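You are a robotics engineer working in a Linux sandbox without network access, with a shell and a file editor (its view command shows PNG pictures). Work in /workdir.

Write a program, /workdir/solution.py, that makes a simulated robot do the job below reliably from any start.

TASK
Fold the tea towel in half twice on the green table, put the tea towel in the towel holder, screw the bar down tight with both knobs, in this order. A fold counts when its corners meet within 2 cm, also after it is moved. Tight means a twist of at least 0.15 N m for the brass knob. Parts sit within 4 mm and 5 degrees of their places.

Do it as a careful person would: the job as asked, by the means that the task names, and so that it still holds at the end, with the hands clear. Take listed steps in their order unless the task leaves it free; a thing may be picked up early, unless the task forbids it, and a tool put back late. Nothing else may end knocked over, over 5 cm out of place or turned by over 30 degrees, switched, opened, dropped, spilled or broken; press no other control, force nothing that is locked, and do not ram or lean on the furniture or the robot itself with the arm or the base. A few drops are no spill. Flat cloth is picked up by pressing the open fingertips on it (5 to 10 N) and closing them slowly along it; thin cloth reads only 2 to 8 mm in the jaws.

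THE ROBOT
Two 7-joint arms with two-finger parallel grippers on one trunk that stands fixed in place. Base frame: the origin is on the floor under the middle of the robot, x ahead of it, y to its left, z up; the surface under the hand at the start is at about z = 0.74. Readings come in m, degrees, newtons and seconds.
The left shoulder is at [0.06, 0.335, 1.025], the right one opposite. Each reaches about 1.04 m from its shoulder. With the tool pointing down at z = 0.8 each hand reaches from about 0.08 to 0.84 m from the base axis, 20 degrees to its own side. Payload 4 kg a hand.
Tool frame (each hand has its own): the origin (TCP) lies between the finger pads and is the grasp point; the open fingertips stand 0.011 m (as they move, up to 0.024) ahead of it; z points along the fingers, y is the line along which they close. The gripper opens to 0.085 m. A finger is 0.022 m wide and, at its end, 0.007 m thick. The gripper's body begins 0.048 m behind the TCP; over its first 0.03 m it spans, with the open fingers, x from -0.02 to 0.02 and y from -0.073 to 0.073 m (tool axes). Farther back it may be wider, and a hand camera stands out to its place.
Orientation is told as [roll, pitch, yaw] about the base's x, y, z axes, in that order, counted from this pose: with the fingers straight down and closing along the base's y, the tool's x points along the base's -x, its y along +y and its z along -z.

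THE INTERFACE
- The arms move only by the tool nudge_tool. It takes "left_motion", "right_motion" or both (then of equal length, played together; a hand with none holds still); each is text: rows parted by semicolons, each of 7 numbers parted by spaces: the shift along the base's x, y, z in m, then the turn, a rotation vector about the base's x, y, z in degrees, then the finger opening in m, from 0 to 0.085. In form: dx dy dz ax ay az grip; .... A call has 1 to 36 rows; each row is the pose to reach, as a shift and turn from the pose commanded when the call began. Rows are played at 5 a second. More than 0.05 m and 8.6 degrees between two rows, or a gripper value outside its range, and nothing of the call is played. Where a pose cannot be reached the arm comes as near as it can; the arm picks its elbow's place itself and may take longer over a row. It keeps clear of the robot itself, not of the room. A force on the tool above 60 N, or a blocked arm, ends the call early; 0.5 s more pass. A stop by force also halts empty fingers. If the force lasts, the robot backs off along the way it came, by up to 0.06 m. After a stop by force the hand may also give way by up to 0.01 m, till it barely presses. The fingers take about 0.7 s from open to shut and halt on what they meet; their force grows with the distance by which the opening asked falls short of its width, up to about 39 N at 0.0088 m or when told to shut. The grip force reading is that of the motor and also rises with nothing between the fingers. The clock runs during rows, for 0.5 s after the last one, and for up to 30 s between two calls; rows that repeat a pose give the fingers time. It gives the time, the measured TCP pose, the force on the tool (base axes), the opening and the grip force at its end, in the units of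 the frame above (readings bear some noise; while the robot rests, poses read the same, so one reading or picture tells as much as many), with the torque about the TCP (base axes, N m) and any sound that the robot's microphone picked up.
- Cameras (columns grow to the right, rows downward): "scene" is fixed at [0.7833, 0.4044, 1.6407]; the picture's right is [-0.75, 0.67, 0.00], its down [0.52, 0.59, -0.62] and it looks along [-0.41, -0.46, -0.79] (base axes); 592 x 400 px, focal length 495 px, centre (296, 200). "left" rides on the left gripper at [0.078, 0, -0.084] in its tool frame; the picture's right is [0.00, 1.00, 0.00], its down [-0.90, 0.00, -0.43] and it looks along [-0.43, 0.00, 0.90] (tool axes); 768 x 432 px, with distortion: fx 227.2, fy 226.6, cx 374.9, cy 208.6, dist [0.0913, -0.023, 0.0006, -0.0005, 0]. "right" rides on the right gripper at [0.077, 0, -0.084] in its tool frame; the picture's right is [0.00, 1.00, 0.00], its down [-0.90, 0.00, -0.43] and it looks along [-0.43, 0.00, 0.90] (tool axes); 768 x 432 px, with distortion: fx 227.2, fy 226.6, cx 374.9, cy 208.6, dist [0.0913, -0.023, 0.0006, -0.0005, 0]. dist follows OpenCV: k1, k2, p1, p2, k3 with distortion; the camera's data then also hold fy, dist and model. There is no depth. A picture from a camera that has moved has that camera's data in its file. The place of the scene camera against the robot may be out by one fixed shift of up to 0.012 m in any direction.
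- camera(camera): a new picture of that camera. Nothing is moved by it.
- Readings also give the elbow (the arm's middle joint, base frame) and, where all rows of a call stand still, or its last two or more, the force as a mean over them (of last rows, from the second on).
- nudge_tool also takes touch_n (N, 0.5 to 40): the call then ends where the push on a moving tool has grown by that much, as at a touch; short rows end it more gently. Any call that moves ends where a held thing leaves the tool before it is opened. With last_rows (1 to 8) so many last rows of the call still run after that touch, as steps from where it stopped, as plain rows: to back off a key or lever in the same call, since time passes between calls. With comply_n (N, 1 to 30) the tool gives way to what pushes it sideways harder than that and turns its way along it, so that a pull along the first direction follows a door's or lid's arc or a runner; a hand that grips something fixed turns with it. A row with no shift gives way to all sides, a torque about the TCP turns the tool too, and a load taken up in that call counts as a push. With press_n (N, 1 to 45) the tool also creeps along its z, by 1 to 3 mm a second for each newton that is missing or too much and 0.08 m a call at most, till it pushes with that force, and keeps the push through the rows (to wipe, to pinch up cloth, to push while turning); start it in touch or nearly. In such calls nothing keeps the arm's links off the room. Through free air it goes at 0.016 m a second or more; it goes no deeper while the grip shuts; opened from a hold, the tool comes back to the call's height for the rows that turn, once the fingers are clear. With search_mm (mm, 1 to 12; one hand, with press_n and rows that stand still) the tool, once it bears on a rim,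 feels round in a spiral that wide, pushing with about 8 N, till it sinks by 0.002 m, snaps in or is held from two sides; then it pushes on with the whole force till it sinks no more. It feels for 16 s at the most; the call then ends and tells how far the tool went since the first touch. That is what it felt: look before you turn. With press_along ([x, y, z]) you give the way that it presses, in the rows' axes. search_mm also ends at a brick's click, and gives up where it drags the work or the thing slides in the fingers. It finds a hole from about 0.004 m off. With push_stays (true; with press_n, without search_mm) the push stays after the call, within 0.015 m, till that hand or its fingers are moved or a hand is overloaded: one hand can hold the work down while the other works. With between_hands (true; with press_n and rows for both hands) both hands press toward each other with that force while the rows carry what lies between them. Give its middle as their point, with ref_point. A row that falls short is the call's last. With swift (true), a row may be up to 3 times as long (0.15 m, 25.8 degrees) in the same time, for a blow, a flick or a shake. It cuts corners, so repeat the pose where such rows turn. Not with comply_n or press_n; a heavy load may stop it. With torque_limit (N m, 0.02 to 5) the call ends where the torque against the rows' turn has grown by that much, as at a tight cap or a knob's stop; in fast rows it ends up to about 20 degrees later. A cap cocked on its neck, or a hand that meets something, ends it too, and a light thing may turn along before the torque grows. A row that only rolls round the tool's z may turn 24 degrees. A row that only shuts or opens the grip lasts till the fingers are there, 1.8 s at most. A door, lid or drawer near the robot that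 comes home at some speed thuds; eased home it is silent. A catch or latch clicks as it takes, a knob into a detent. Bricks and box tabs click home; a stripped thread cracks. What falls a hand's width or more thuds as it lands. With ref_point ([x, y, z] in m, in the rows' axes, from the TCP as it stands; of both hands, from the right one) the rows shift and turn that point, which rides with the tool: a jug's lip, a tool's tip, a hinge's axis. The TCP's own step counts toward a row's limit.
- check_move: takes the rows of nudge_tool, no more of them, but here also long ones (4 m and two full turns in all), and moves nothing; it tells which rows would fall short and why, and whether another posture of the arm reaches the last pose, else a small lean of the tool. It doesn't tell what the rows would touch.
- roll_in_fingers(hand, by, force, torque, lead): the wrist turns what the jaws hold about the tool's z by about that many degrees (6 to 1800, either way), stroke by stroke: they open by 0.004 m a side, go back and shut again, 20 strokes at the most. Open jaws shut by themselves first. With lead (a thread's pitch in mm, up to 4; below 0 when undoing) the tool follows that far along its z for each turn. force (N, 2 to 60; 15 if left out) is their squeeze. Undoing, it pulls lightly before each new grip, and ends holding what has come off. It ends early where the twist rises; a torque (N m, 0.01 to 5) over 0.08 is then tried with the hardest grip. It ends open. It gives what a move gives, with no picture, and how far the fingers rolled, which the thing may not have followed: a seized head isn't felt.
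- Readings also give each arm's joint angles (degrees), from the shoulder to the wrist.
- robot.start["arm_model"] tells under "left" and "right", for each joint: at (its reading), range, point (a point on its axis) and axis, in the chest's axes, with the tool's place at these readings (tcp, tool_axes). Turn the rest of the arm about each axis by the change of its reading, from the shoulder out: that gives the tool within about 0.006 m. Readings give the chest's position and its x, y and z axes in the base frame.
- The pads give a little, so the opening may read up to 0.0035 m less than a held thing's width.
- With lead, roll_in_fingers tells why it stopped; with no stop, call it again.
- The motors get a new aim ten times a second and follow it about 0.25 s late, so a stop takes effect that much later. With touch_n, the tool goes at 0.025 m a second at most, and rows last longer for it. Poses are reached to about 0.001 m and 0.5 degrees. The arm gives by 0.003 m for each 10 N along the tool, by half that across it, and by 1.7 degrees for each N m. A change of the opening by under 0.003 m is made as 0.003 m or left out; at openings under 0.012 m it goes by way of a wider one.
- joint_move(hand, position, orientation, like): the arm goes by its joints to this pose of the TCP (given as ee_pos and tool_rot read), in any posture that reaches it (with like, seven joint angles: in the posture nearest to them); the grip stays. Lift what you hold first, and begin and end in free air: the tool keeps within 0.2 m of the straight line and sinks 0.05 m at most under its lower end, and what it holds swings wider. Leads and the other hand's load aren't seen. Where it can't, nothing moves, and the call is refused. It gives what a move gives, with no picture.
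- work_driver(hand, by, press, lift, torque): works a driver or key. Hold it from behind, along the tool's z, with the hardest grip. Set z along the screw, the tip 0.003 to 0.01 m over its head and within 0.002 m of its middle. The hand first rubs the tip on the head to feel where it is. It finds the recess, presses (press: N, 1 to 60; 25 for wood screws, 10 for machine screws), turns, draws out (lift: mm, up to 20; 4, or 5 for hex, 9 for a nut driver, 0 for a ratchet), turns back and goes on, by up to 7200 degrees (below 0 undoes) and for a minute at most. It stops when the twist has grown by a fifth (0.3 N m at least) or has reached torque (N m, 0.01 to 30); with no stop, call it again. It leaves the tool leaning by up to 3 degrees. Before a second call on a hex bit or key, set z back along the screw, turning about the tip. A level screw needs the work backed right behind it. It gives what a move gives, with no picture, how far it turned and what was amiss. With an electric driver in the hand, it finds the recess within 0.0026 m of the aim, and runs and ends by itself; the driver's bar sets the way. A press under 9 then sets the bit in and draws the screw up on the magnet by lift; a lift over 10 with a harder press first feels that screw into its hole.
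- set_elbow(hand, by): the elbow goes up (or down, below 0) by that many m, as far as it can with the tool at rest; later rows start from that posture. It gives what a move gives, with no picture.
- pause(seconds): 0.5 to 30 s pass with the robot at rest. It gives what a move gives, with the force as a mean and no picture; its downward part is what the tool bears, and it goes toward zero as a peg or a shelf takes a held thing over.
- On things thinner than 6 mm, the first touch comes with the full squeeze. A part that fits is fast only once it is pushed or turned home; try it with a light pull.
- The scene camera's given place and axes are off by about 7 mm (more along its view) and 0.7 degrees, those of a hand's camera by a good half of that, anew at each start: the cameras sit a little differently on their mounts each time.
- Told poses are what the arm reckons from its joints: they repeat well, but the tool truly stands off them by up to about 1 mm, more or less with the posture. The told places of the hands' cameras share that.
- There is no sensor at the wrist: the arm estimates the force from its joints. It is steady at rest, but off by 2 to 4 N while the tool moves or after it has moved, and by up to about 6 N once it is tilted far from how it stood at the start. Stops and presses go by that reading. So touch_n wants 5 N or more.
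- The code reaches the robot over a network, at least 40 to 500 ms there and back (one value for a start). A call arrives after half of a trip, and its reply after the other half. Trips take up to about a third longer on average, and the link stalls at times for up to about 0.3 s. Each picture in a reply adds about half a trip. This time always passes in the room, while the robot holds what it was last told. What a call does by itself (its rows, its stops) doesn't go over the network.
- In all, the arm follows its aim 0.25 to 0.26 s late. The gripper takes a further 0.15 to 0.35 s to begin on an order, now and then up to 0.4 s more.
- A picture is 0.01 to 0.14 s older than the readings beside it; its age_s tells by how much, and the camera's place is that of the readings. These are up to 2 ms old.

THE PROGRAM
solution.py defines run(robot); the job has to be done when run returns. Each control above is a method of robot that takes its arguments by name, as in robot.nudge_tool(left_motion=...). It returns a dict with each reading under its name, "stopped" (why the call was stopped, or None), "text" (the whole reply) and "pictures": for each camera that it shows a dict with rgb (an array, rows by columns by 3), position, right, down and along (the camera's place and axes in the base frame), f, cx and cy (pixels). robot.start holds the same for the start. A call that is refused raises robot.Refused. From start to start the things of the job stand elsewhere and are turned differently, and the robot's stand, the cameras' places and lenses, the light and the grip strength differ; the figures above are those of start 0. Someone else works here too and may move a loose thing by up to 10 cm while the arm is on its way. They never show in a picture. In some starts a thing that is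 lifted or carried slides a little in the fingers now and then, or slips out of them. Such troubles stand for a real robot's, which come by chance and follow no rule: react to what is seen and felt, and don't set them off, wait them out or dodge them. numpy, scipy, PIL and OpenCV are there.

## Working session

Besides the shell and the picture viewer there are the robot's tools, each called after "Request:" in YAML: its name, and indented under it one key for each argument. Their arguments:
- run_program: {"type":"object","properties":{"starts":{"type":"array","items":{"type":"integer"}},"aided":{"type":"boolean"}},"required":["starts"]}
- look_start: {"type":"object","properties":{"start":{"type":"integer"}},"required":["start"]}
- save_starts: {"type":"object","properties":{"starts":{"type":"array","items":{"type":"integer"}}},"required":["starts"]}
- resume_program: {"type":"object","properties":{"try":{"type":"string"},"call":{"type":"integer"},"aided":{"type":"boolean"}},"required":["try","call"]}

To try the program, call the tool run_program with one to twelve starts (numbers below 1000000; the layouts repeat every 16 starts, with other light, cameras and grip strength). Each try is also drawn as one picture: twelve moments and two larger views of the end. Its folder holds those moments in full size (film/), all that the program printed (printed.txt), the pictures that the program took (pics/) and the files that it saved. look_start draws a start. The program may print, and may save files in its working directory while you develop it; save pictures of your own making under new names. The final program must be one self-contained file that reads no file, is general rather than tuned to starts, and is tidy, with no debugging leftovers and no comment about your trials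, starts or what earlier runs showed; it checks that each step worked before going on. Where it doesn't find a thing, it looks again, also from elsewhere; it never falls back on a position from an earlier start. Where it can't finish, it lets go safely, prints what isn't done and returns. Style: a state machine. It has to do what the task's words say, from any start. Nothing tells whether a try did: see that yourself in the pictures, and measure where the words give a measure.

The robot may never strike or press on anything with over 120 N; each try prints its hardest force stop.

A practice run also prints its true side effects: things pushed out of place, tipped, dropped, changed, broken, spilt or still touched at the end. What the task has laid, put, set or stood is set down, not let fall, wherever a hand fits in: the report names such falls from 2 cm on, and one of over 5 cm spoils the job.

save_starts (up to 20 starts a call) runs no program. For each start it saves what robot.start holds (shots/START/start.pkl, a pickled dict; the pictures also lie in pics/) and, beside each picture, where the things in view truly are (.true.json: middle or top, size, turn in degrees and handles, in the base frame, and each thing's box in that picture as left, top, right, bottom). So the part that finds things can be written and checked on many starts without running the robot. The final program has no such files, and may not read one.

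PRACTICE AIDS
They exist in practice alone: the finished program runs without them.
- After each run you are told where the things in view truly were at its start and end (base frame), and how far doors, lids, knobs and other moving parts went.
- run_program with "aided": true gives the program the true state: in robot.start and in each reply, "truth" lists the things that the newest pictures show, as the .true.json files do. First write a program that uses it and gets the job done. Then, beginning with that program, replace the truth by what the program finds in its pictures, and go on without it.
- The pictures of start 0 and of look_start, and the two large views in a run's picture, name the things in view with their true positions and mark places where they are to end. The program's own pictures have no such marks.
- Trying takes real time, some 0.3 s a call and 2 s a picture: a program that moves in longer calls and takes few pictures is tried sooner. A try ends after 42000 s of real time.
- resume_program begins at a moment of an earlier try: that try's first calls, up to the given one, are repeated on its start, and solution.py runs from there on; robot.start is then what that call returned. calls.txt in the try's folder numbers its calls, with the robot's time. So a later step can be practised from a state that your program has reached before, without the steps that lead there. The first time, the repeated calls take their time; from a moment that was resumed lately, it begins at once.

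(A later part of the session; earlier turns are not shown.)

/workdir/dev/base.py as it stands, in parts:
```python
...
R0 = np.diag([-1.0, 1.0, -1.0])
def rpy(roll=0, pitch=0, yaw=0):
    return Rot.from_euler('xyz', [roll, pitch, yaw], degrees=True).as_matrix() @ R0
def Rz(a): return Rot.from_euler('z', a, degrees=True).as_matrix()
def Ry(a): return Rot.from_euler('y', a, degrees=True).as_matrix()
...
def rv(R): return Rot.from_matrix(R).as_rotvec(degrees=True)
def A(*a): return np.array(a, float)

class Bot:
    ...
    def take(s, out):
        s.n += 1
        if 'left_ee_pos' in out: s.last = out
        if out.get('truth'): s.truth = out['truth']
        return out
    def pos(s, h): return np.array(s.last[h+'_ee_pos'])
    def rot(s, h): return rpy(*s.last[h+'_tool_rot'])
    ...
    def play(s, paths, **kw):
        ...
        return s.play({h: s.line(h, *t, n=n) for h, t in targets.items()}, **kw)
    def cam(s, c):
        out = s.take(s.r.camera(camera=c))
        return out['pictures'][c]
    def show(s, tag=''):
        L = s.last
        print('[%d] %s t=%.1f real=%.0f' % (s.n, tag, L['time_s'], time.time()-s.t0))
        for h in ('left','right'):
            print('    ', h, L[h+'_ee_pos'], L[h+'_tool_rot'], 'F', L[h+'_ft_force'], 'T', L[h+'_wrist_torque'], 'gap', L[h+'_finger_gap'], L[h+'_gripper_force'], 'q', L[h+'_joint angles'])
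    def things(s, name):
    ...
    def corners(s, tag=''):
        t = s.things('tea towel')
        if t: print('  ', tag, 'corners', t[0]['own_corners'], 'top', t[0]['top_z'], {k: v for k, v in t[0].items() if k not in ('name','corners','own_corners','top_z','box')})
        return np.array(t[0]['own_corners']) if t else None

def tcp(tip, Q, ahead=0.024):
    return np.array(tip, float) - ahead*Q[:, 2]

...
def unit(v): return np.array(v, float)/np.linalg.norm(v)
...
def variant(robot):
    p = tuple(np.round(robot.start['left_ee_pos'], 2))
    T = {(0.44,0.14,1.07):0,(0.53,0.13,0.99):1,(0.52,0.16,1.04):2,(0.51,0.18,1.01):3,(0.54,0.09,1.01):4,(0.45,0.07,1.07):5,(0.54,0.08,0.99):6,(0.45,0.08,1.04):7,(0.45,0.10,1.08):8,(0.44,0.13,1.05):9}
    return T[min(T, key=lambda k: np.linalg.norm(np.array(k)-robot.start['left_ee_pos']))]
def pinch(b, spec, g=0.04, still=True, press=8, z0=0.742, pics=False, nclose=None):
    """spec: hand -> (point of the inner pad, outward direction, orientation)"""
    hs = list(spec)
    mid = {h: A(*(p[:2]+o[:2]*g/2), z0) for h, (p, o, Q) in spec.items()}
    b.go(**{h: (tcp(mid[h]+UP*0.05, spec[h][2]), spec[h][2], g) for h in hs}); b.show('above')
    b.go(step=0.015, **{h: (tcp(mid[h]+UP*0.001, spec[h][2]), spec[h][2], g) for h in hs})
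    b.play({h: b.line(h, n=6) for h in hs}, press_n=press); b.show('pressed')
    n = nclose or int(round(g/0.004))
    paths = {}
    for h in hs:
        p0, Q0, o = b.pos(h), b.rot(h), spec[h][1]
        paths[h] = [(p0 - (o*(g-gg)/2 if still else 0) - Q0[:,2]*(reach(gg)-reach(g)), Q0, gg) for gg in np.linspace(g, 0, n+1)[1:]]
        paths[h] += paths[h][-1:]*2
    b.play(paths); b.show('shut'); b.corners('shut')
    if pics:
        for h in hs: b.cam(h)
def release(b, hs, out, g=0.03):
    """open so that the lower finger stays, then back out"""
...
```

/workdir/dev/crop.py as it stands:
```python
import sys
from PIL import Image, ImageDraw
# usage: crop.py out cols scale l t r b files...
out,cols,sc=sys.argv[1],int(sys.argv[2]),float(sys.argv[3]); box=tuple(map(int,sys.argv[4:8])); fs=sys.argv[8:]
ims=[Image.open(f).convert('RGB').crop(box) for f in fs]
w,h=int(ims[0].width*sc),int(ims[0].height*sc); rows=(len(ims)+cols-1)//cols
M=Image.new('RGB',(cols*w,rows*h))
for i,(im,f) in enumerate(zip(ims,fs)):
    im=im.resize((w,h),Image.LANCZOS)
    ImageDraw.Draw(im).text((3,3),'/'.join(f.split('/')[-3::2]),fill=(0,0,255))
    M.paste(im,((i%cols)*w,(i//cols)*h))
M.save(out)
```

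View /tmp/m.png

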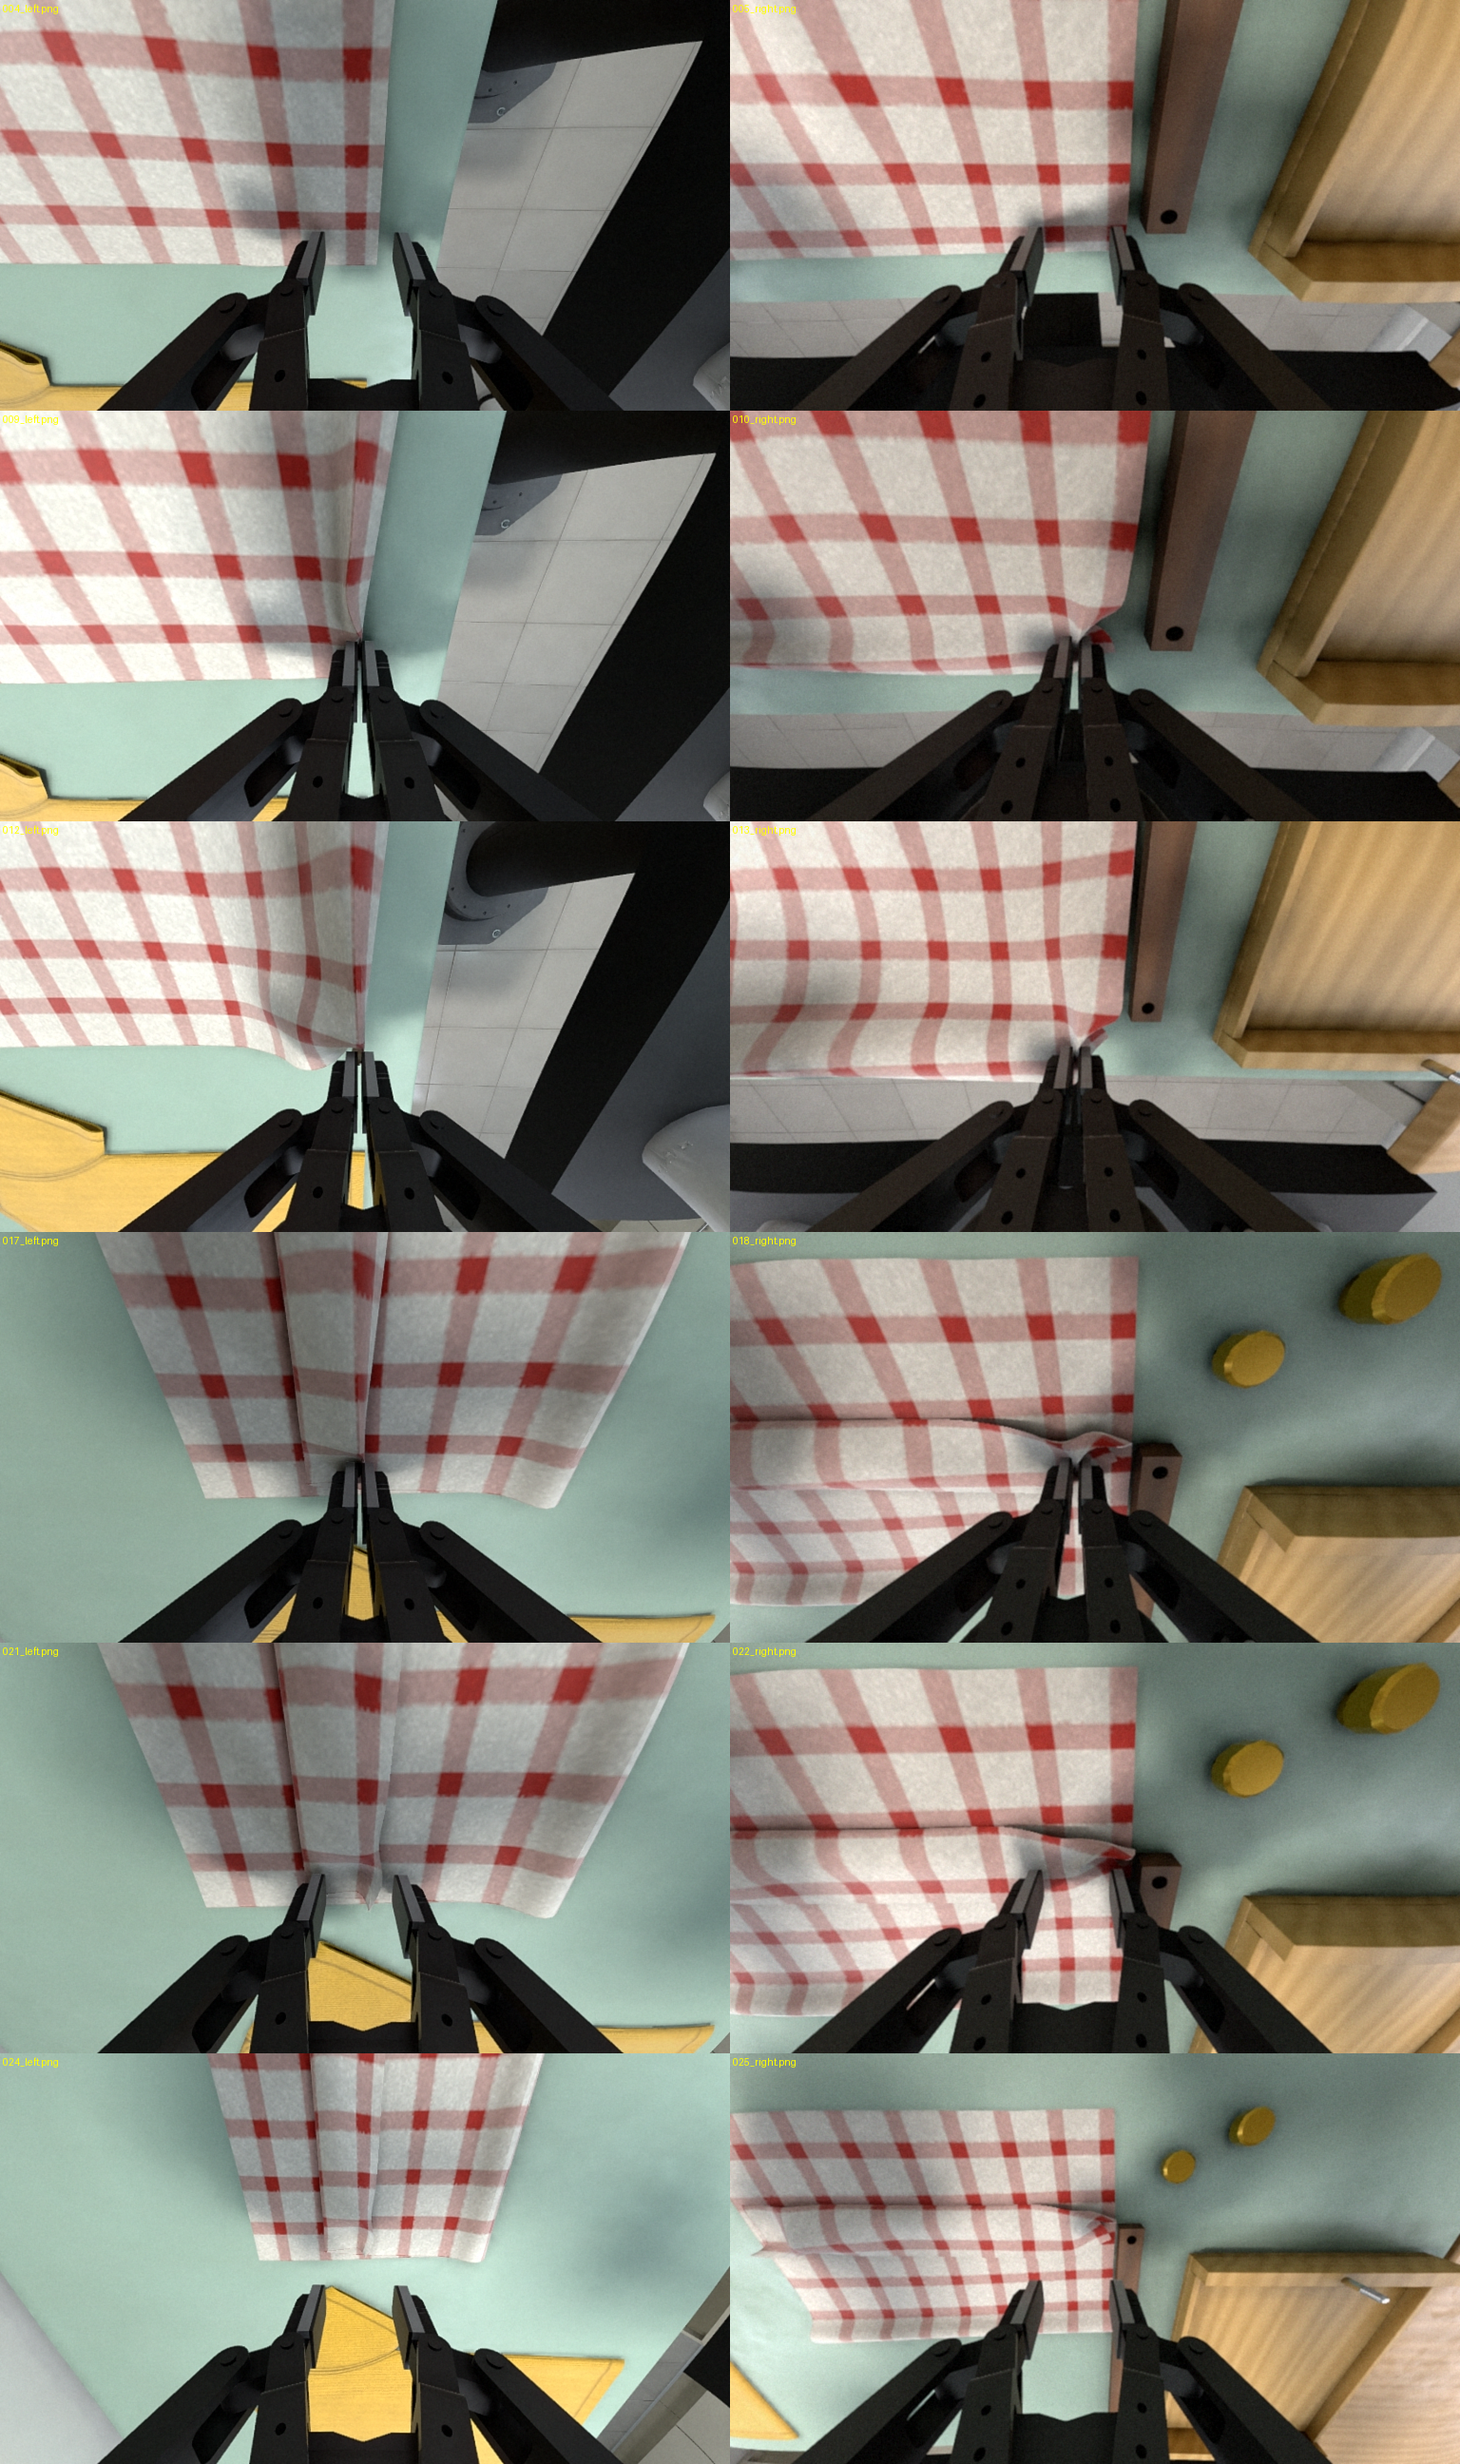

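```bash
cd /workdir && rm -f /tmp/m.png; cat > dev/nth.sh <<'E'
#!/bin/bash
# nth.sh cam n dirs...  -> the n-th (1-based, not counting the start) picture of that camera
c=$1; n=$2; shift 2
for d in "$@"; do ls $d/pics/*_$c.png | grep -v /000_ | sed -n "${n}p"; done
E
chmod +x dev/nth.sh; python3 dev/crop.py /tmp/m.png 4 1.6 280 140 480 330 $(dev/nth.sh left 1 runs/004*) $(dev/nth.sh right 1 runs/004*)
```

```text
(no output)
```

View /tmp/m.png

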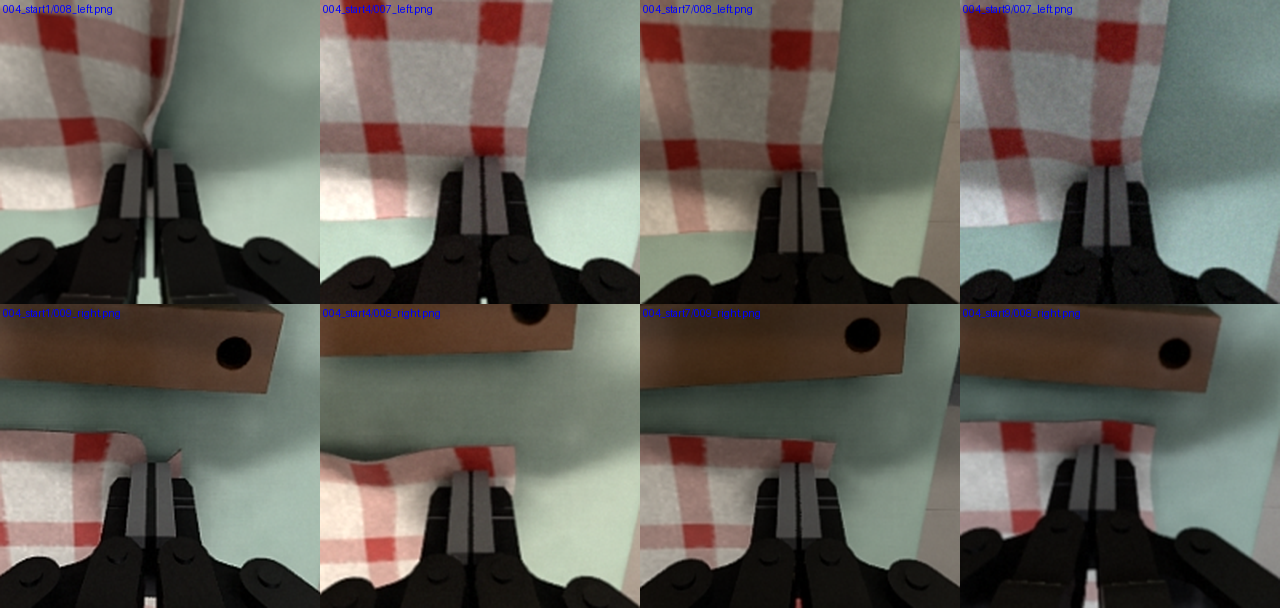

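```bash
cd /workdir && python3 - <<'E'
import pickle
for s in range(16):
    d=pickle.load(open(f'shots/{s}/start.pkl','rb'))
    P=d['pictures']
    print(s,d['left_joint angles'],d['right_joint angles'],d['right_elbow'],P['left']['f'],P['right']['f'],P['left']['cx'],P['left']['cy'],P['left']['dist'][:2])
E
cat > dev/ik.py <<'E'
import pickle, numpy as np
from scipy.spatial.transform import Rotation as Rot
from scipy.optimize import least_squares
from base import *
D=pickle.load(open('/workdir/shots/0/start.pkl','rb')); M=D['arm_model']; C=np.array(D['chest position'])
def fk(h,q):
    m=M[h]; R=np.eye(3); t=np.zeros(3); pts=[]
    for i in range(7):
        p=np.array(m['point'][i]); pts.append(R@p+t+C)
        r=Rot.from_rotvec(unit(m['axis'][i])*np.radians(q[i]-m['at'][i])).as_matrix()
        t=t+R@(p-r@p); R=R@r
    return R@np.array(m['tcp'])+t+C, R@np.array(m['tool_axes']).T, pts
def ik(h,p,Q,q0,w=0.0003):
    lo,hi=np.array(M[h]['range']).T
    def f(q):
        a,b,_=fk(h,q); return np.r_[(a-p)*100, rv(b@Q.T)*0.3, (q-q0)*w]
    r=least_squares(f,np.clip(q0,lo+1,hi-1),bounds=(lo,hi)); a,b,pts=fk(h,r.x)
    return r.x.round(0), round(np.linalg.norm(a-p),4), pts[3].round(2)
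if __name__=='__main__':
    print(fk('right',[44.1, 42.5, 59.0, 100.1, -40.9, 62.0, -61.2])[:2])
E
cd dev; python3 ik.py
```

```text
0 [-4.1, 20.6, -44.1, 82.7, 14.3, 82.5, 139.9] [23.7, 32.7, 51.1, 79.9, -25.3, 79.3, -152.5] [0.2749, -0.2441, 1.3759] 227.2 227.2 374.9 208.6 [ 0.0913 -0.023 ]
1 [5.7, 32.3, -29.4, 76.4, 15.7, 75.3, 144.8] [-43.1, 38.6, -85.5, 91.8, 38.5, 85.8, 135.4] [0.241, -0.514, 1.3579] 227.2 227.2 374.9 208.6 [ 0.0913 -0.023 ]
2 [-3.7, 30.7, -40.8, 74.7, 19.7, 81.7, 144.0] [41.4, 28.5, 69.5, 88.0, -26.9, 82.1, -150.4] [0.2211, -0.201, 1.392] 227.2 227.2 374.9 208.6 [ 0.0913 -0.023 ]
3 [-16.0, 37.7, -62.4, 80.4, 33.2, 81.5, 133.9] [-39.4, 36.7, -81.9, 88.7, 36.4, 86.1, 136.7] [0.244, -0.4949, 1.3659] 227.2 227.2 374.9 208.6 [ 0.0913 -0.023 ]
4 [10.9, 35.3, -29.4, 68.7, 16.7, 80.1, 141.4] [-37.9, 32.9, -78.2, 84.3, 32.1, 88.4, 140.8] [0.23, -0.475, 1.3809] 227.2 227.2 374.9 208.6 [ 0.0913 -0.023 ]
5 [21.3, 24.0, -19.8, 72.2, 8.0, 85.2, 139.9] [-43.5, 33.0, -83.1, 86.1, 33.1, 89.5, 141.8] [0.2149, -0.4919, 1.381] 227.2 227.2 374.9 208.6 [ 0.0913 -0.023 ]
6 [12.0, 36.6, -28.6, 70.3, 17.1, 77.2, 140.4] [-27.1, 26.9, -54.2, 92.2, 22.7, 72.6, 149.0] [0.2219, -0.422, 1.402] 227.2 227.2 374.9 208.6 [ 0.0913 -0.023 ]
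7 [18.1, 23.1, -21.1, 79.6, 8.3, 78.8, 140.8] [-30.0, 34.0, -68.0, 89.1, 31.9, 78.7, 139.0] [0.2552, -0.453, 1.377] 227.2 227.2 374.9 208.6 [ 0.0913 -0.023 ]
8 [13.5, 21.2, -25.4, 76.4, 9.0, 84.3, 141.7] [-46.8, 35.2, -86.9, 89.2, 35.2, 88.9, 139.8] [0.214, -0.5111, 1.3721] 227.2 227.2 374.9 208.6 [ 0.0913 -0.023 ]
9 [6.4, 19.5, -29.6, 85.4, 9.7, 77.7, 143.3] [39.6, 29.9, 66.4, 89.8, -27.8, 78.5, -150.3] [0.232, -0.2, 1.387] 227.2 227.2 374.9 208.6 [ 0.0913 -0.023 ]
10 [9.8, 35.0, -29.9, 70.4, 16.9, 78.9, 141.6] [31.9, 34.8, 57.4, 79.4, -29.3, 81.2, -155.1] [0.272, -0.2079, 1.3668] 227.2 227.2 374.9 208.6 [ 0.0913 -0.023 ]
11 [-5.0, 30.8, -41.0, 78.2, 20.1, 78.3, 144.1] [-33.7, 33.5, -58.0, 86.1, 28.7, 76.3, 153.1] [0.245, -0.4628, 1.3789] 227.2 227.2 374.9 208.6 [ 0.0913 -0.023 ]
12 [7.1, 22.0, -32.6, 83.1, 11.8, 78.3, 139.8] [-36.6, 39.0, -63.4, 85.4, 35.2, 77.3, 150.6] [0.264, -0.492, 1.3552] 227.2 227.2 374.9 208.6 [ 0.0913 -0.023 ]
13 [13.2, 21.1, -25.5, 77.3, 9.0, 83.5, 141.8] [-42.5, 35.3, -83.6, 88.1, 35.1, 87.8, 138.8] [0.2282, -0.499, 1.3719] 227.2 227.2 374.9 208.6 [ 0.0913 -0.023 ]
14 [15.2, 24.9, -26.9, 80.3, 11.3, 77.5, 137.7] [-28.3, 32.5, -59.3, 83.6, 28.1, 79.6, 148.0] [0.2511, -0.4419, 1.382] 227.2 227.2 374.9 208.6 [ 0.0913 -0.023 ]
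15 [21.1, 23.9, -19.8, 72.4, 7.9, 85.0, 140.0] [-40.5, 39.6, -83.7, 92.4, 39.6, 84.1, 133.8] [0.253, -0.5092, 1.3531] 227.2 227.2 374.9 208.6 [ 0.0913 -0.023 ]
(array([ 0.51497593, -0.26489482,  0.86962037]), array([[-3.21064746e-03, -9.99988178e-01, -3.68586798e-03],
       [-9.99994650e-01,  3.21357640e-03, -7.88993098e-04],
       [ 8.00828589e-04,  3.68331509e-03, -9.99992896e-01]]))
```

```bash
cd /workdir/dev && python3 - <<'E'
s=open('base.py').read()
s=s.replace("""    def cam(s, c):""","""    def jmove(s, h, p, Q, like):
        r = Rot.from_matrix(Q @ R0.T).as_euler('xyz', degrees=True)
        return s.take(s.r.joint_move(hand=h, position=[float(v) for v in p], orientation=[float(v) for v in r], like=[float(v) for v in like]))
    def cam(s, c):""")
s=s.replace("""        for h in ('left','right'):
            print('    ', h, L[h+'_ee_pos'], L[h+'_tool_rot'], 'F', L[h+'_ft_force'], 'T', L[h+'_wrist_torque'], 'gap', L[h+'_finger_gap'], L[h+'_gripper_force'], 'q', L[h+'_joint angles'])""",
"""        for h in ('left','right'):
            print('    ', h, L[h+'_ee_pos'], L[h+'_tool_rot'], 'F', L[h+'_ft_force'], 'gap', L[h+'_finger_gap'], L[h+'_gripper_force'], 'q', [round(q) for q in L[h+'_joint angles']])""")
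s=s.replace("paths[h] += paths[h][-1:]*2\n    b.play(paths); b.show('shut')","paths[h] = [r for r in paths[h] for _ in range(slow)] + paths[h][-1:]*2\n    b.play(paths); b.show('shut')").replace("pics=False, nclose=None)","pics=False, nclose=None, slow=1)")
s+='''
def tail():
    print('.'*10+' '*2500)
def home(b):
    b.jmove('right', [0.42,-0.20,0.98], rpy(0,0,180), [20,20,0,100,0,60,-20])
    b.jmove('left', [0.42,0.22,0.98], rpy(0,0,180), [17,20,0,100,0,60,-17])
'''
open('base.py','w').write(s)
E
cat > e4.py <<'E'
def run(robot):
    try: main(robot)
    except Exception:
        import traceback; print(traceback.format_exc())
    tail()
def main(robot):
    b = Bot(robot); v = variant(robot)
    style, d, g, still, slow, lean = {1:(1,0.040,0.048,True,1,0), 4:(1,0.040,0.048,False,1,0), 7:(1,0.046,0.04,True,1,0), 9:(2,0.046,0.04,True,1,0), 3:(3,0.05,0.056,True,1,0), 6:(1,0.033,0.04,True,2,3)}[v]
    th = 30
    print('variant', v, style, d, g, still, slow, lean)
    c = b.corners(); C = {'left': c[2], 'right': c[3]}
    H = ('left','right'); sg = {'left':1,'right':-1}
    home(b); b.show('home')
    ins = 0.018
    if style == 1:
        Q = {h: Ry(-lean) @ rpy(0,0,180+90*sg[h]) for h in H}
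        spec = {h: (C[h]+A(d,-ins*sg[h],0), A(-1,0,0), Q[h]) for h in H}
    elif style == 2:
        Q = {h: Ry(-15) @ rpy(0,0,180) for h in H}
        spec = {h: (C[h]+A(0.004,-d*sg[h],0), A(0,sg[h],0), Q[h]) for h in H}
    else:
        Q = {h: rpy(0,0,180+45*sg[h]) for h in H}
        spec = {h: (C[h]-d*unit([-1,sg[h],0]), unit([-1,sg[h],0]), Q[h]) for h in H}
    pinch(b, spec, g=g, still=still, pics=True, slow=slow)
    tip = {h: b.pos(h)+0.024*b.rot(h)[:,2] for h in H}
    y0 = {h: tip[h][1] for h in H}; x0 = {h: tip[h][0] for h in H}
    sh = 0.035
    def P(h, x, z, dy, tilt, yw):
        Qh = Ry(tilt) @ Rz(yw*sg[h]*45 if style == 3 else 0) @ Q[h]
        return (tcp([x, y0[h]+dy, 0.74+z], Qh), Qh, 0)
    t2 = 15 if style == 2 else 0
    paths = {h: [P(h, x0[h]+(0.30-x0[h])*t*t, 0.2*t, sh*min(1,1.5*t), t2*t, t) for t in np.linspace(0,1,13)[1:]] + [P(h, 0.30+0.08*t, 0.2, sh, t2, 1) for t in (0.25,0.5,0.75,1)] for h in H}
    o = b.play(paths); b.show('top'); b.cam('scene'); c = b.corners('top')
    if o['stopped']: return
    far = {'left': c[1], 'right': c[0]}
    paths = {}
    for h in H:
        xe = far[h][0]-(x0[h]-C[h][0])*0.8; ye = far[h][1]-C[h][1]
        paths[h] = [P(h, 0.38+(xe-0.38)*(1-(1-t)**1.25), 0.2+(0.008-0.2)*t, sh+(ye-sh)*t, t2+th*t, 1) for t in np.linspace(0,1,17)[1:]]
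    b.play(paths); b.show('laid'); b.cam('left'); b.cam('right'); b.corners('laid')
    release(b, H, A(1,0,0)); b.show('released'); b.cam('left'); b.cam('right'); b.corners('released')
E
cat base.py e4.py > ../solution.py
```

```text
(no output)
```

Request:
run_program:
  starts: [1,3,4,6,7,9]
  aided: true

```text
start 1: the program ran to its end; ended at 45 s after 16 calls; force stops 0; side effects: tea towel is still touched; picture: runs/005_start1/film.png
truly, at the start (base frame, m): tea towel middle [0.585, 0.08, 0.741], its own corners [[0.802, -0.074, 0.741], [0.804, 0.237, 0.741], [0.366, 0.238, 0.741], [0.367, -0.077, 0.742]], 99% lying open; green table top [0.675, 0.29, 0.74], turned 90.0 degrees; towel holder top [0.515, -0.265, 0.748], turned -180.0 degrees; holder bar middle [0.517, -0.117, 0.748], turned 177.0 degrees; brass knob middle [0.743, -0.156, 0.749], turned 117.0 degrees; brass knob middle [0.714, -0.248, 0.749], turned 73.0 degrees; towel holder middle [0.515, -0.265, 0.772], turned -180.0 degrees
truly, at the end (base frame, m): tea towel middle [0.48, 0.114, 0.742], its own corners [[0.582, -0.042, 0.741], [0.584, 0.272, 0.741], [0.586, 0.27, 0.748], [0.571, -0.039, 0.761]], 50% lying open; green table top [0.675, 0.29, 0.74], turned 90.0 degrees; towel holder top [0.515, -0.265, 0.748], turned -180.0 degrees; holder bar middle [0.546, -0.127, 0.748], turned 177.0 degrees; brass knob middle [0.743, -0.156, 0.749], turned 117.0 degrees; brass knob middle [0.714, -0.248, 0.749], turned 73.0 degrees; towel holder middle [0.515, -0.265, 0.772], turned -180.0 degrees; yellow t-shirt middle [0.601, 0.53, 0.742], its own corners (two of the hem, then the upper outer ends) [[0.369, 0.364, 0.742], [0.369, 0.697, 0.742], [0.716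, 0.783, 0.743], [0.716, 0.278, 0.743]], the middle of its top edge [0.804, 0.53, 0.742], 100% lying open; filter leaflet middle [0.648, -0.15, 0.533], turned -90.0 degrees

start 3: the program ran to its end; ended at 28 s after 10 calls; force stops 0; side effects: tea towel is still touched; picture: runs/005_start3/film.png
truly, at the start (base frame, m): tea towel middle [0.585, 0.08, 0.741], its own corners [[0.802, -0.074, 0.741], [0.804, 0.237, 0.741], [0.366, 0.238, 0.741], [0.367, -0.077, 0.742]], 99% lying open; green table top [0.675, 0.29, 0.74], turned 90.0 degrees; towel holder top [0.515, -0.265, 0.748], turned -180.0 degrees; holder bar middle [0.512, -0.113, 0.748], turned 174.0 degrees; brass knob middle [0.746, -0.096, 0.749], turned 69.0 degrees; brass knob middle [0.712, -0.143, 0.749], turned 83.0 degrees; towel holder middle [0.515, -0.265, 0.772], turned -180.0 degrees; yellow t-shirt middle [0.601, 0.53, 0.742], its own corners (two of the hem, then the upper outer ends) [[0.369, 0.364, 0.742], [0.369, 0.697, 0.742], [0.716, 0.783, 0.743], [0.716, 0.278, 0.743]], the middle of its top edge [0.804, 0.53, 0.742], 100% lying open
truly, at the end (base frame, m): tea towel middle [0.586, 0.086, 0.742], its own corners [[0.796, -0.075, 0.741], [0.801, 0.242, 0.741], [0.398, 0.213, 0.778], [0.398, -0.042, 0.753]], 92% lying open; towel holder top [0.515, -0.265, 0.748], turned -180.0 degrees; holder bar middle [0.552, -0.072, 0.748], turned 173.0 degrees; brass knob middle [0.746, -0.096, 0.749], turned 69.0 degrees; brass knob middle [0.712, -0.143, 0.749], turned 83.0 degrees; towel holder middle [0.515, -0.265, 0.772], turned -180.0 degrees; yellow t-shirt middle [0.601, 0.53, 0.742], its own corners (two of the hem, then the upper outer ends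) [[0.369, 0.364, 0.742], [0.369, 0.697, 0.742], [0.716, 0.783, 0.743], [0.716, 0.278, 0.743]], the middle of its top edge [0.804, 0.53, 0.742], 100% lying open

start 4: the program ran to its end; ended at 46 s after 16 calls; force stops 0; side effects: tea towel is still touched; picture: runs/005_start4/film.png
truly, at the start (base frame, m): tea towel middle [0.585, 0.08, 0.741], its own corners [[0.802, -0.074, 0.741], [0.804, 0.237, 0.741], [0.366, 0.238, 0.741], [0.367, -0.077, 0.742]], 99% lying open; green table top [0.675, 0.29, 0.74], turned 90.0 degrees; towel holder top [0.515, -0.265, 0.748], turned -180.0 degrees; holder bar middle [0.514, -0.119, 0.748], turned -178.0 degrees; brass knob middle [0.726, -0.111, 0.749], turned 80.0 degrees; brass knob middle [0.754, -0.249, 0.749], turned 66.0 degrees; towel holder middle [0.515, -0.265, 0.772], turned -180.0 degrees
truly, at the end (base frame, m): tea towel middle [0.496, 0.113, 0.742], its own corners [[0.596, -0.044, 0.741], [0.599, 0.27, 0.741], [0.592, 0.27, 0.761], [0.562, -0.024, 0.783]], 51% lying open; green table top [0.675, 0.29, 0.74], turned 90.0 degrees; towel holder top [0.515, -0.265, 0.748], turned -180.0 degrees; holder bar middle [0.514, -0.119, 0.748], turned -178.0 degrees; brass knob middle [0.726, -0.111, 0.749], turned 80.0 degrees; brass knob middle [0.754, -0.249, 0.749], turned 66.0 degrees; towel holder middle [0.515, -0.265, 0.772], turned -180.0 degrees; yellow t-shirt middle [0.601, 0.53, 0.742], its own corners (two of the hem, then the upper outer ends) [[0.369, 0.364, 0.742], [0.369, 0.697, 0.742], [0.716, 0.783, 0.743], [0.716, 0.278, 0.743]], the middle of its top edge [0.804, 0.53, 0.742], 100% lying open; filter leaflet middle [0.648, -0.15, 0.533], turned -90.0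 degrees

start 6: the program ran to its end; ended at 47 s after 16 calls; force stops 0; side effects: none; picture: runs/005_start6/film.png
truly, at the start (base frame, m): tea towel middle [0.585, 0.08, 0.741], its own corners [[0.802, -0.075, 0.741], [0.804, 0.236, 0.741], [0.366, 0.237, 0.741], [0.367, -0.077, 0.742]], 99% lying open; green table top [0.675, 0.29, 0.74], turned 90.0 degrees; towel holder top [0.515, -0.265, 0.748], turned -180.0 degrees; holder bar middle [0.595, -0.1, 0.748], turned 180.0 degrees; brass knob middle [0.758, -0.15, 0.749], turned 63.0 degrees; brass knob middle [0.765, -0.226, 0.749], turned 62.0 degrees; towel holder middle [0.515, -0.265, 0.772], turned -180.0 degrees
truly, at the end (base frame, m): tea towel middle [0.486, 0.118, 0.742], its own corners [[0.591, -0.036, 0.741], [0.587, 0.279, 0.741], [0.587, 0.275, 0.754], [0.576, -0.024, 0.753]], 51% lying open; green table top [0.675, 0.29, 0.74], turned 90.0 degrees; towel holder top [0.515, -0.265, 0.748], turned -180.0 degrees; holder bar middle [0.595, -0.1, 0.748], turned 180.0 degrees; brass knob middle [0.758, -0.15, 0.749], turned 63.0 degrees; brass knob middle [0.765, -0.226, 0.749], turned 62.0 degrees; towel holder middle [0.515, -0.265, 0.772], turned -180.0 degrees; yellow t-shirt middle [0.601, 0.53, 0.742], its own corners (two of the hem, then the upper outer ends) [[0.37, 0.363, 0.742], [0.37, 0.696, 0.742], [0.716, 0.782, 0.743], [0.716, 0.278, 0.743]], the middle of its top edge [0.804, 0.53, 0.742], 100% lying open; filter leaflet middle [0.648, -0.15, 0.533], turned -90.0 degrees

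start 7: the program ran to its end; ended at 30 s after 10 calls; force stops 0; side effects: tea towel is still touched; picture: runs/005_start7/film.png
truly, at the start (base frame, m): tea towel middle [0.585, 0.08, 0.741], its own corners [[0.802, -0.074, 0.741], [0.804, 0.237, 0.741], [0.366, 0.238, 0.741], [0.367, -0.077, 0.742]], 99% lying open; green table top [0.675, 0.29, 0.74], turned 90.0 degrees; towel holder top [0.515, -0.265, 0.748], turned -180.0 degrees; holder bar middle [0.5, -0.105, 0.748], turned -176.0 degrees; brass knob middle [0.695, -0.098, 0.749], turned 69.0 degrees; brass knob middle [0.712, -0.163, 0.749], turned 119.0 degrees; towel holder middle [0.515, -0.265, 0.772], turned -180.0 degrees
truly, at the end (base frame, m): tea towel middle [0.578, 0.073, 0.743], its own corners [[0.788, -0.088, 0.741], [0.798, 0.228, 0.741], [0.37, 0.223, 0.741], [0.399, -0.069, 0.762]], 95% lying open; green table top [0.675, 0.29, 0.74], turned 90.0 degrees; towel holder top [0.515, -0.265, 0.748], turned -180.0 degrees; holder bar middle [0.5, -0.105, 0.748], turned -176.0 degrees; brass knob middle [0.695, -0.098, 0.749], turned 69.0 degrees; brass knob middle [0.712, -0.163, 0.749], turned 119.0 degrees; towel holder middle [0.515, -0.265, 0.772], turned -180.0 degrees; yellow t-shirt middle [0.601, 0.53, 0.742], its own corners (two of the hem, then the upper outer ends) [[0.369, 0.364, 0.742], [0.369, 0.697, 0.742], [0.716, 0.783, 0.743], [0.716, 0.278, 0.743]], the middle of its top edge [0.804, 0.53, 0.742], 100% lying open

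start 9: the program ran to its end; ended at 34 s after 16 calls; force stops 0; side effects: none; picture: runs/005_start9/film.png
truly, at the start (base frame, m): tea towel middle [0.585, 0.08, 0.741], its own corners [[0.802, -0.074, 0.741], [0.804, 0.237, 0.741], [0.366, 0.238, 0.741], [0.367, -0.077, 0.742]], 99% lying open; green table top [0.675, 0.29, 0.74], turned 90.0 degrees; towel holder top [0.515, -0.265, 0.748], turned -180.0 degrees; holder bar middle [0.51, -0.115, 0.748], turned 176.0 degrees; brass knob middle [0.697, -0.125, 0.749], turned 91.0 degrees; brass knob middle [0.704, -0.26, 0.749], turned 120.0 degrees; towel holder middle [0.515, -0.265, 0.772], turned -180.0 degrees
truly, at the end (base frame, m): tea towel middle [0.585, 0.079, 0.741], its own corners [[0.803, -0.075, 0.741], [0.8, 0.239, 0.741], [0.366, 0.223, 0.741], [0.37, -0.075, 0.742]], 99% lying open; green table top [0.675, 0.29, 0.74], turned 90.0 degrees; towel holder top [0.515, -0.265, 0.748], turned -180.0 degrees; holder bar middle [0.51, -0.115, 0.748], turned 176.0 degrees; brass knob middle [0.697, -0.125, 0.749], turned 91.0 degrees; brass knob middle [0.704, -0.26, 0.749], turned 120.0 degrees; towel holder middle [0.515, -0.265, 0.772], turned -180.0 degrees; yellow t-shirt middle [0.601, 0.53, 0.742], its own corners (two of the hem, then the upper outer ends) [[0.369, 0.364, 0.742], [0.369, 0.697, 0.742], [0.716, 0.783, 0.743], [0.716, 0.278, 0.743]], the middle of its top edge [0.804, 0.53, 0.742], 100% lying open
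```

```bash
cd /workdir; for d in runs/005*; do echo $d; grep -E "variant|STOP|corners|Error|Refused|released t" $d/printed.txt | cut -c1-150| tail -n +1; grep -A2 "] shut" $d/printed.txt | grep -o "gap.*"; done
```

```text
runs/005_start1
variant 1 1 0.04 0.048 True 1 0
    corners [[0.802, -0.074, 0.741], [0.804, 0.237, 0.741], [0.366, 0.238, 0.741], [0.367, -0.077, 0.742]] top 0.753 {'centre': [0.585, 0.08, 0.741], 
   shut corners [[0.797, -0.076, 0.741], [0.797, 0.239, 0.741], [0.405, 0.237, 0.741], [0.405, -0.073, 0.741]] top 0.759 {'centre': [0.584, 0.08, 0.74
   top corners [[0.582, -0.041, 0.741], [0.583, 0.272, 0.741], [0.38, 0.272, 0.937], [0.38, -0.039, 0.936]] top 0.954 {'centre': [0.428, 0.114, 0.802]
   laid corners [[0.582, -0.041, 0.741], [0.584, 0.272, 0.741], [0.551, 0.27, 0.748], [0.551, -0.037, 0.75]] top 0.765 {'centre': [0.478, 0.114, 0.742
[14] released t=43.6 real=412
   released corners [[0.582, -0.042, 0.741], [0.584, 0.272, 0.741], [0.586, 0.27, 0.748], [0.57, -0.039, 0.761]] top 0.761 {'centre': [0.48, 0.114, 0.
gap 0.0024 22.7 q [24, 36, 10, 123, -16, 22, -91]
gap 0.0028 15.7 q [46, 41, 13, 108, -16, 33, -113]
runs/005_start3
variant 3 3 0.05 0.056 True 1 0
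    corners [[0.802, -0.074, 0.741], [0.804, 0.237, 0.741], [0.366, 0.238, 0.741], [0.367, -0.077, 0.742]] top 0.753 {'centre': [0.585, 0.08, 0.741], 
   shut corners [[0.796, -0.075, 0.741], [0.801, 0.242, 0.741], [0.401, 0.204, 0.743], [0.397, -0.045, 0.753]] top 0.764 {'centre': [0.585, 0.085, 0.7
   STOP stopped in row 3 (right hand): the held thing left the tool; the commanded pose is now the measured one
   top corners [[0.796, -0.075, 0.741], [0.801, 0.242, 0.741], [0.398, 0.213, 0.778], [0.398, -0.042, 0.753]] top 0.778 {'centre': [0.586, 0.086, 0.74
gap 0.0017 12.3 q [23, 36, 4, 122, -5, 22, -60]
gap 0.0 12.4 q [43, 40, 5, 106, -5, 34, -80]
runs/005_start4
variant 4 1 0.04 0.048 False 1 0
    corners [[0.802, -0.074, 0.741], [0.804, 0.237, 0.741], [0.366, 0.238, 0.741], [0.367, -0.077, 0.742]] top 0.753 {'centre': [0.585, 0.08, 0.741], 
   shut corners [[0.78, -0.076, 0.741], [0.781, 0.239, 0.741], [0.383, 0.237, 0.741], [0.384, -0.072, 0.741]] top 0.759 {'centre': [0.566, 0.08, 0.741
   top corners [[0.583, -0.042, 0.741], [0.585, 0.271, 0.741], [0.377, 0.273, 0.935], [0.377, -0.038, 0.934]] top 0.953 {'centre': [0.428, 0.114, 0.80
   laid corners [[0.597, -0.042, 0.741], [0.599, 0.27, 0.741], [0.57, 0.269, 0.748], [0.565, -0.036, 0.753]] top 0.769 {'centre': [0.495, 0.113, 0.743
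[14] released t=44.6 real=435
   released corners [[0.596, -0.044, 0.741], [0.599, 0.27, 0.741], [0.592, 0.27, 0.761], [0.562, -0.024, 0.783]] top 0.783 {'centre': [0.496, 0.113, 0
gap 0.0024 31.5 q [25, 34, 9, 127, -16, 19, -93]
gap 0.0024 32.3 q [48, 40, 12, 112, -16, 29, -115]
runs/005_start6
variant 6 1 0.033 0.04 True 2 3
    corners [[0.802, -0.075, 0.741], [0.804, 0.236, 0.741], [0.366, 0.237, 0.741], [0.367, -0.077, 0.742]] top 0.753 {'centre': [0.585, 0.08, 0.741], 
   shut corners [[0.799, -0.074, 0.741], [0.797, 0.241, 0.741], [0.399, 0.234, 0.741], [0.399, -0.07, 0.741]] top 0.756 {'centre': [0.584, 0.08, 0.741
   top corners [[0.591, -0.035, 0.741], [0.583, 0.279, 0.741], [0.381, 0.27, 0.937], [0.38, -0.037, 0.937]] top 0.952 {'centre': [0.431, 0.115, 0.801]
   laid corners [[0.592, -0.036, 0.741], [0.587, 0.279, 0.741], [0.557, 0.276, 0.748], [0.564, -0.028, 0.749]] top 0.761 {'centre': [0.487, 0.118, 0.7
[14] released t=46.0 real=439
   released corners [[0.591, -0.036, 0.741], [0.587, 0.279, 0.741], [0.587, 0.275, 0.754], [0.576, -0.024, 0.753]] top 0.754 {'centre': [0.486, 0.118,
gap 0.0029 7.9 q [25, 34, 8, 127, -15, 16, -94]
gap 0.0031 7.6 q [48, 40, 12, 112, -13, 27, -117]
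runs/005_start7
variant 7 1 0.046 0.04 True 1 0
    corners [[0.802, -0.074, 0.741], [0.804, 0.237, 0.741], [0.366, 0.238, 0.741], [0.367, -0.077, 0.742]] top 0.753 {'centre': [0.585, 0.08, 0.741], 
   shut corners [[0.792, -0.086, 0.741], [0.799, 0.229, 0.741], [0.407, 0.235, 0.74], [0.395, -0.072, 0.741]] top 0.754 {'centre': [0.583, 0.074, 0.74
   STOP stopped in row 3 (left hand): the held thing left the tool; the commanded pose is now the measured one
   top corners [[0.788, -0.088, 0.741], [0.798, 0.228, 0.741], [0.37, 0.223, 0.741], [0.399, -0.07, 0.762]] top 0.78 {'centre': [0.578, 0.073, 0.743],
gap 0.0087 29.7 q [25, 36, 11, 122, -16, 24, -91]
gap 0.0019 21.0 q [46, 41, 12, 107, -15, 33, -113]
runs/005_start9
variant 9 2 0.046 0.04 True 1 0
    corners [[0.802, -0.074, 0.741], [0.804, 0.237, 0.741], [0.366, 0.238, 0.741], [0.367, -0.077, 0.742]] top 0.753 {'centre': [0.585, 0.08, 0.741], 
   shut corners [[0.802, -0.075, 0.741], [0.801, 0.239, 0.741], [0.367, 0.198, 0.741], [0.368, -0.068, 0.742]] top 0.762 {'centre': [0.585, 0.078, 0.7
   top corners [[0.803, -0.075, 0.741], [0.8, 0.239, 0.741], [0.366, 0.223, 0.741], [0.37, -0.075, 0.742]] top 0.752 {'centre': [0.585, 0.079, 0.741],
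   laid corners [[0.803, -0.075, 0.741], [0.8, 0.239, 0.741], [0.366, 0.223, 0.741], [0.37, -0.075, 0.742]] top 0.752 {'centre': [0.585, 0.079, 0.741]
[14] released t=34.0 real=183
   released corners [[0.803, -0.075, 0.741], [0.8, 0.239, 0.741], [0.366, 0.223, 0.741], [0.37, -0.075, 0.742]] top 0.752 {'centre': [0.585, 0.079, 0.
gap 0.0 0.0 q [45, 34, 18, 141, 17, -7, -48]
gap 0.0 0.3 q [62, 38, 13, 121, 19, 13, -71]
```

```bash
cd /workdir; rm -f /tmp/m.png; grep -E "^\[" runs/005_start1/printed.txt; R="runs/005_start1 runs/005_start4 runs/005_start6"; python3 dev/crop.py /tmp/m.png 3 1.2 180 40 580 340 $(dev/nth.sh left 2 $R) $(dev/nth.sh left 3 $R) $(dev/nth.sh right 3 $R)
```

```text
[2] home t=18.1 real=65
[3] above t=21.6 real=76
[5] pressed t=25.4 real=102
[6] shut t=29.2 real=140
[9] top t=34.6 real=248
[11] laid t=39.4 real=316
[14] released t=43.6 real=412
```

View /tmp/m.png

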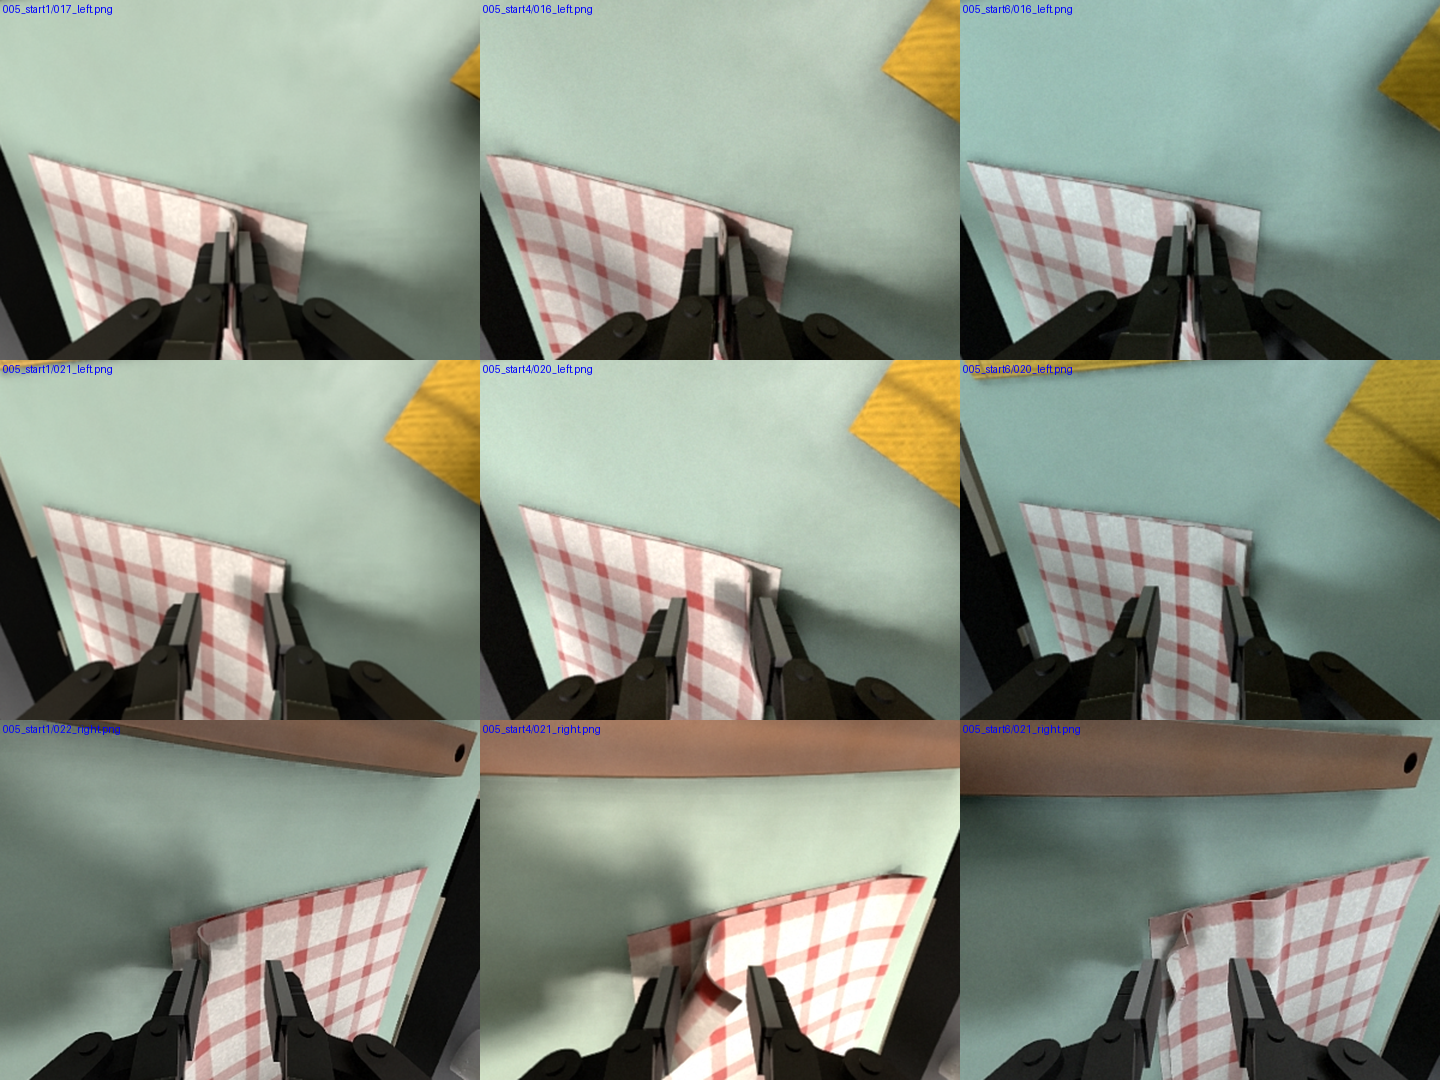

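```bash
cd /workdir; rm -f /tmp/m.png; grep -A2 -E "laid t|released t" runs/005_start4/printed.txt; ls runs/005_start4/film; python3 dev/crop.py /tmp/m.png 2 3.2 170 90 430 290 runs/005_start4/film/{08,09,10,11}*
```

```text
[11] laid t=41.0 real=370
     left [0.582, 0.252, 0.7685] [-29.5, -0.2, -90.1] F [1.8, 0.1, -1.7] gap 0.0024 31.4 q [12, 70, 16, 46, -16, 95, -89]
     right [0.5768, -0.0224, 0.7742] [28.9, -0.2, 90.3] F [1.9, -1.5, 1.0] gap 0.0024 31.6 q [25, 86, 12, 6, -24, 115, -116]
--
[14] released t=44.6 real=435
     left [0.592, 0.252, 0.7846] [-29.9, 0.0, -90.1] F [0.5, 0.0, -2.3] gap 0.0296 0.1 q [11, 71, 16, 41, -16, 100, -90]
     right [0.5778, -0.0236, 0.7862] [28.9, -0.1, 90.2] F [1.3, 0.7, 0.4] gap 0.0304 0.1 q [25, 86, 12, 2, -25, 117, -117]
00_0s.png
01_9s.png
02_9s.png
03_18s.png
04_23s.png
05_23s.png
06_32s.png
07_32s.png
08_37s.png
09_42s.png
10_42s.png
11_46s.png
```

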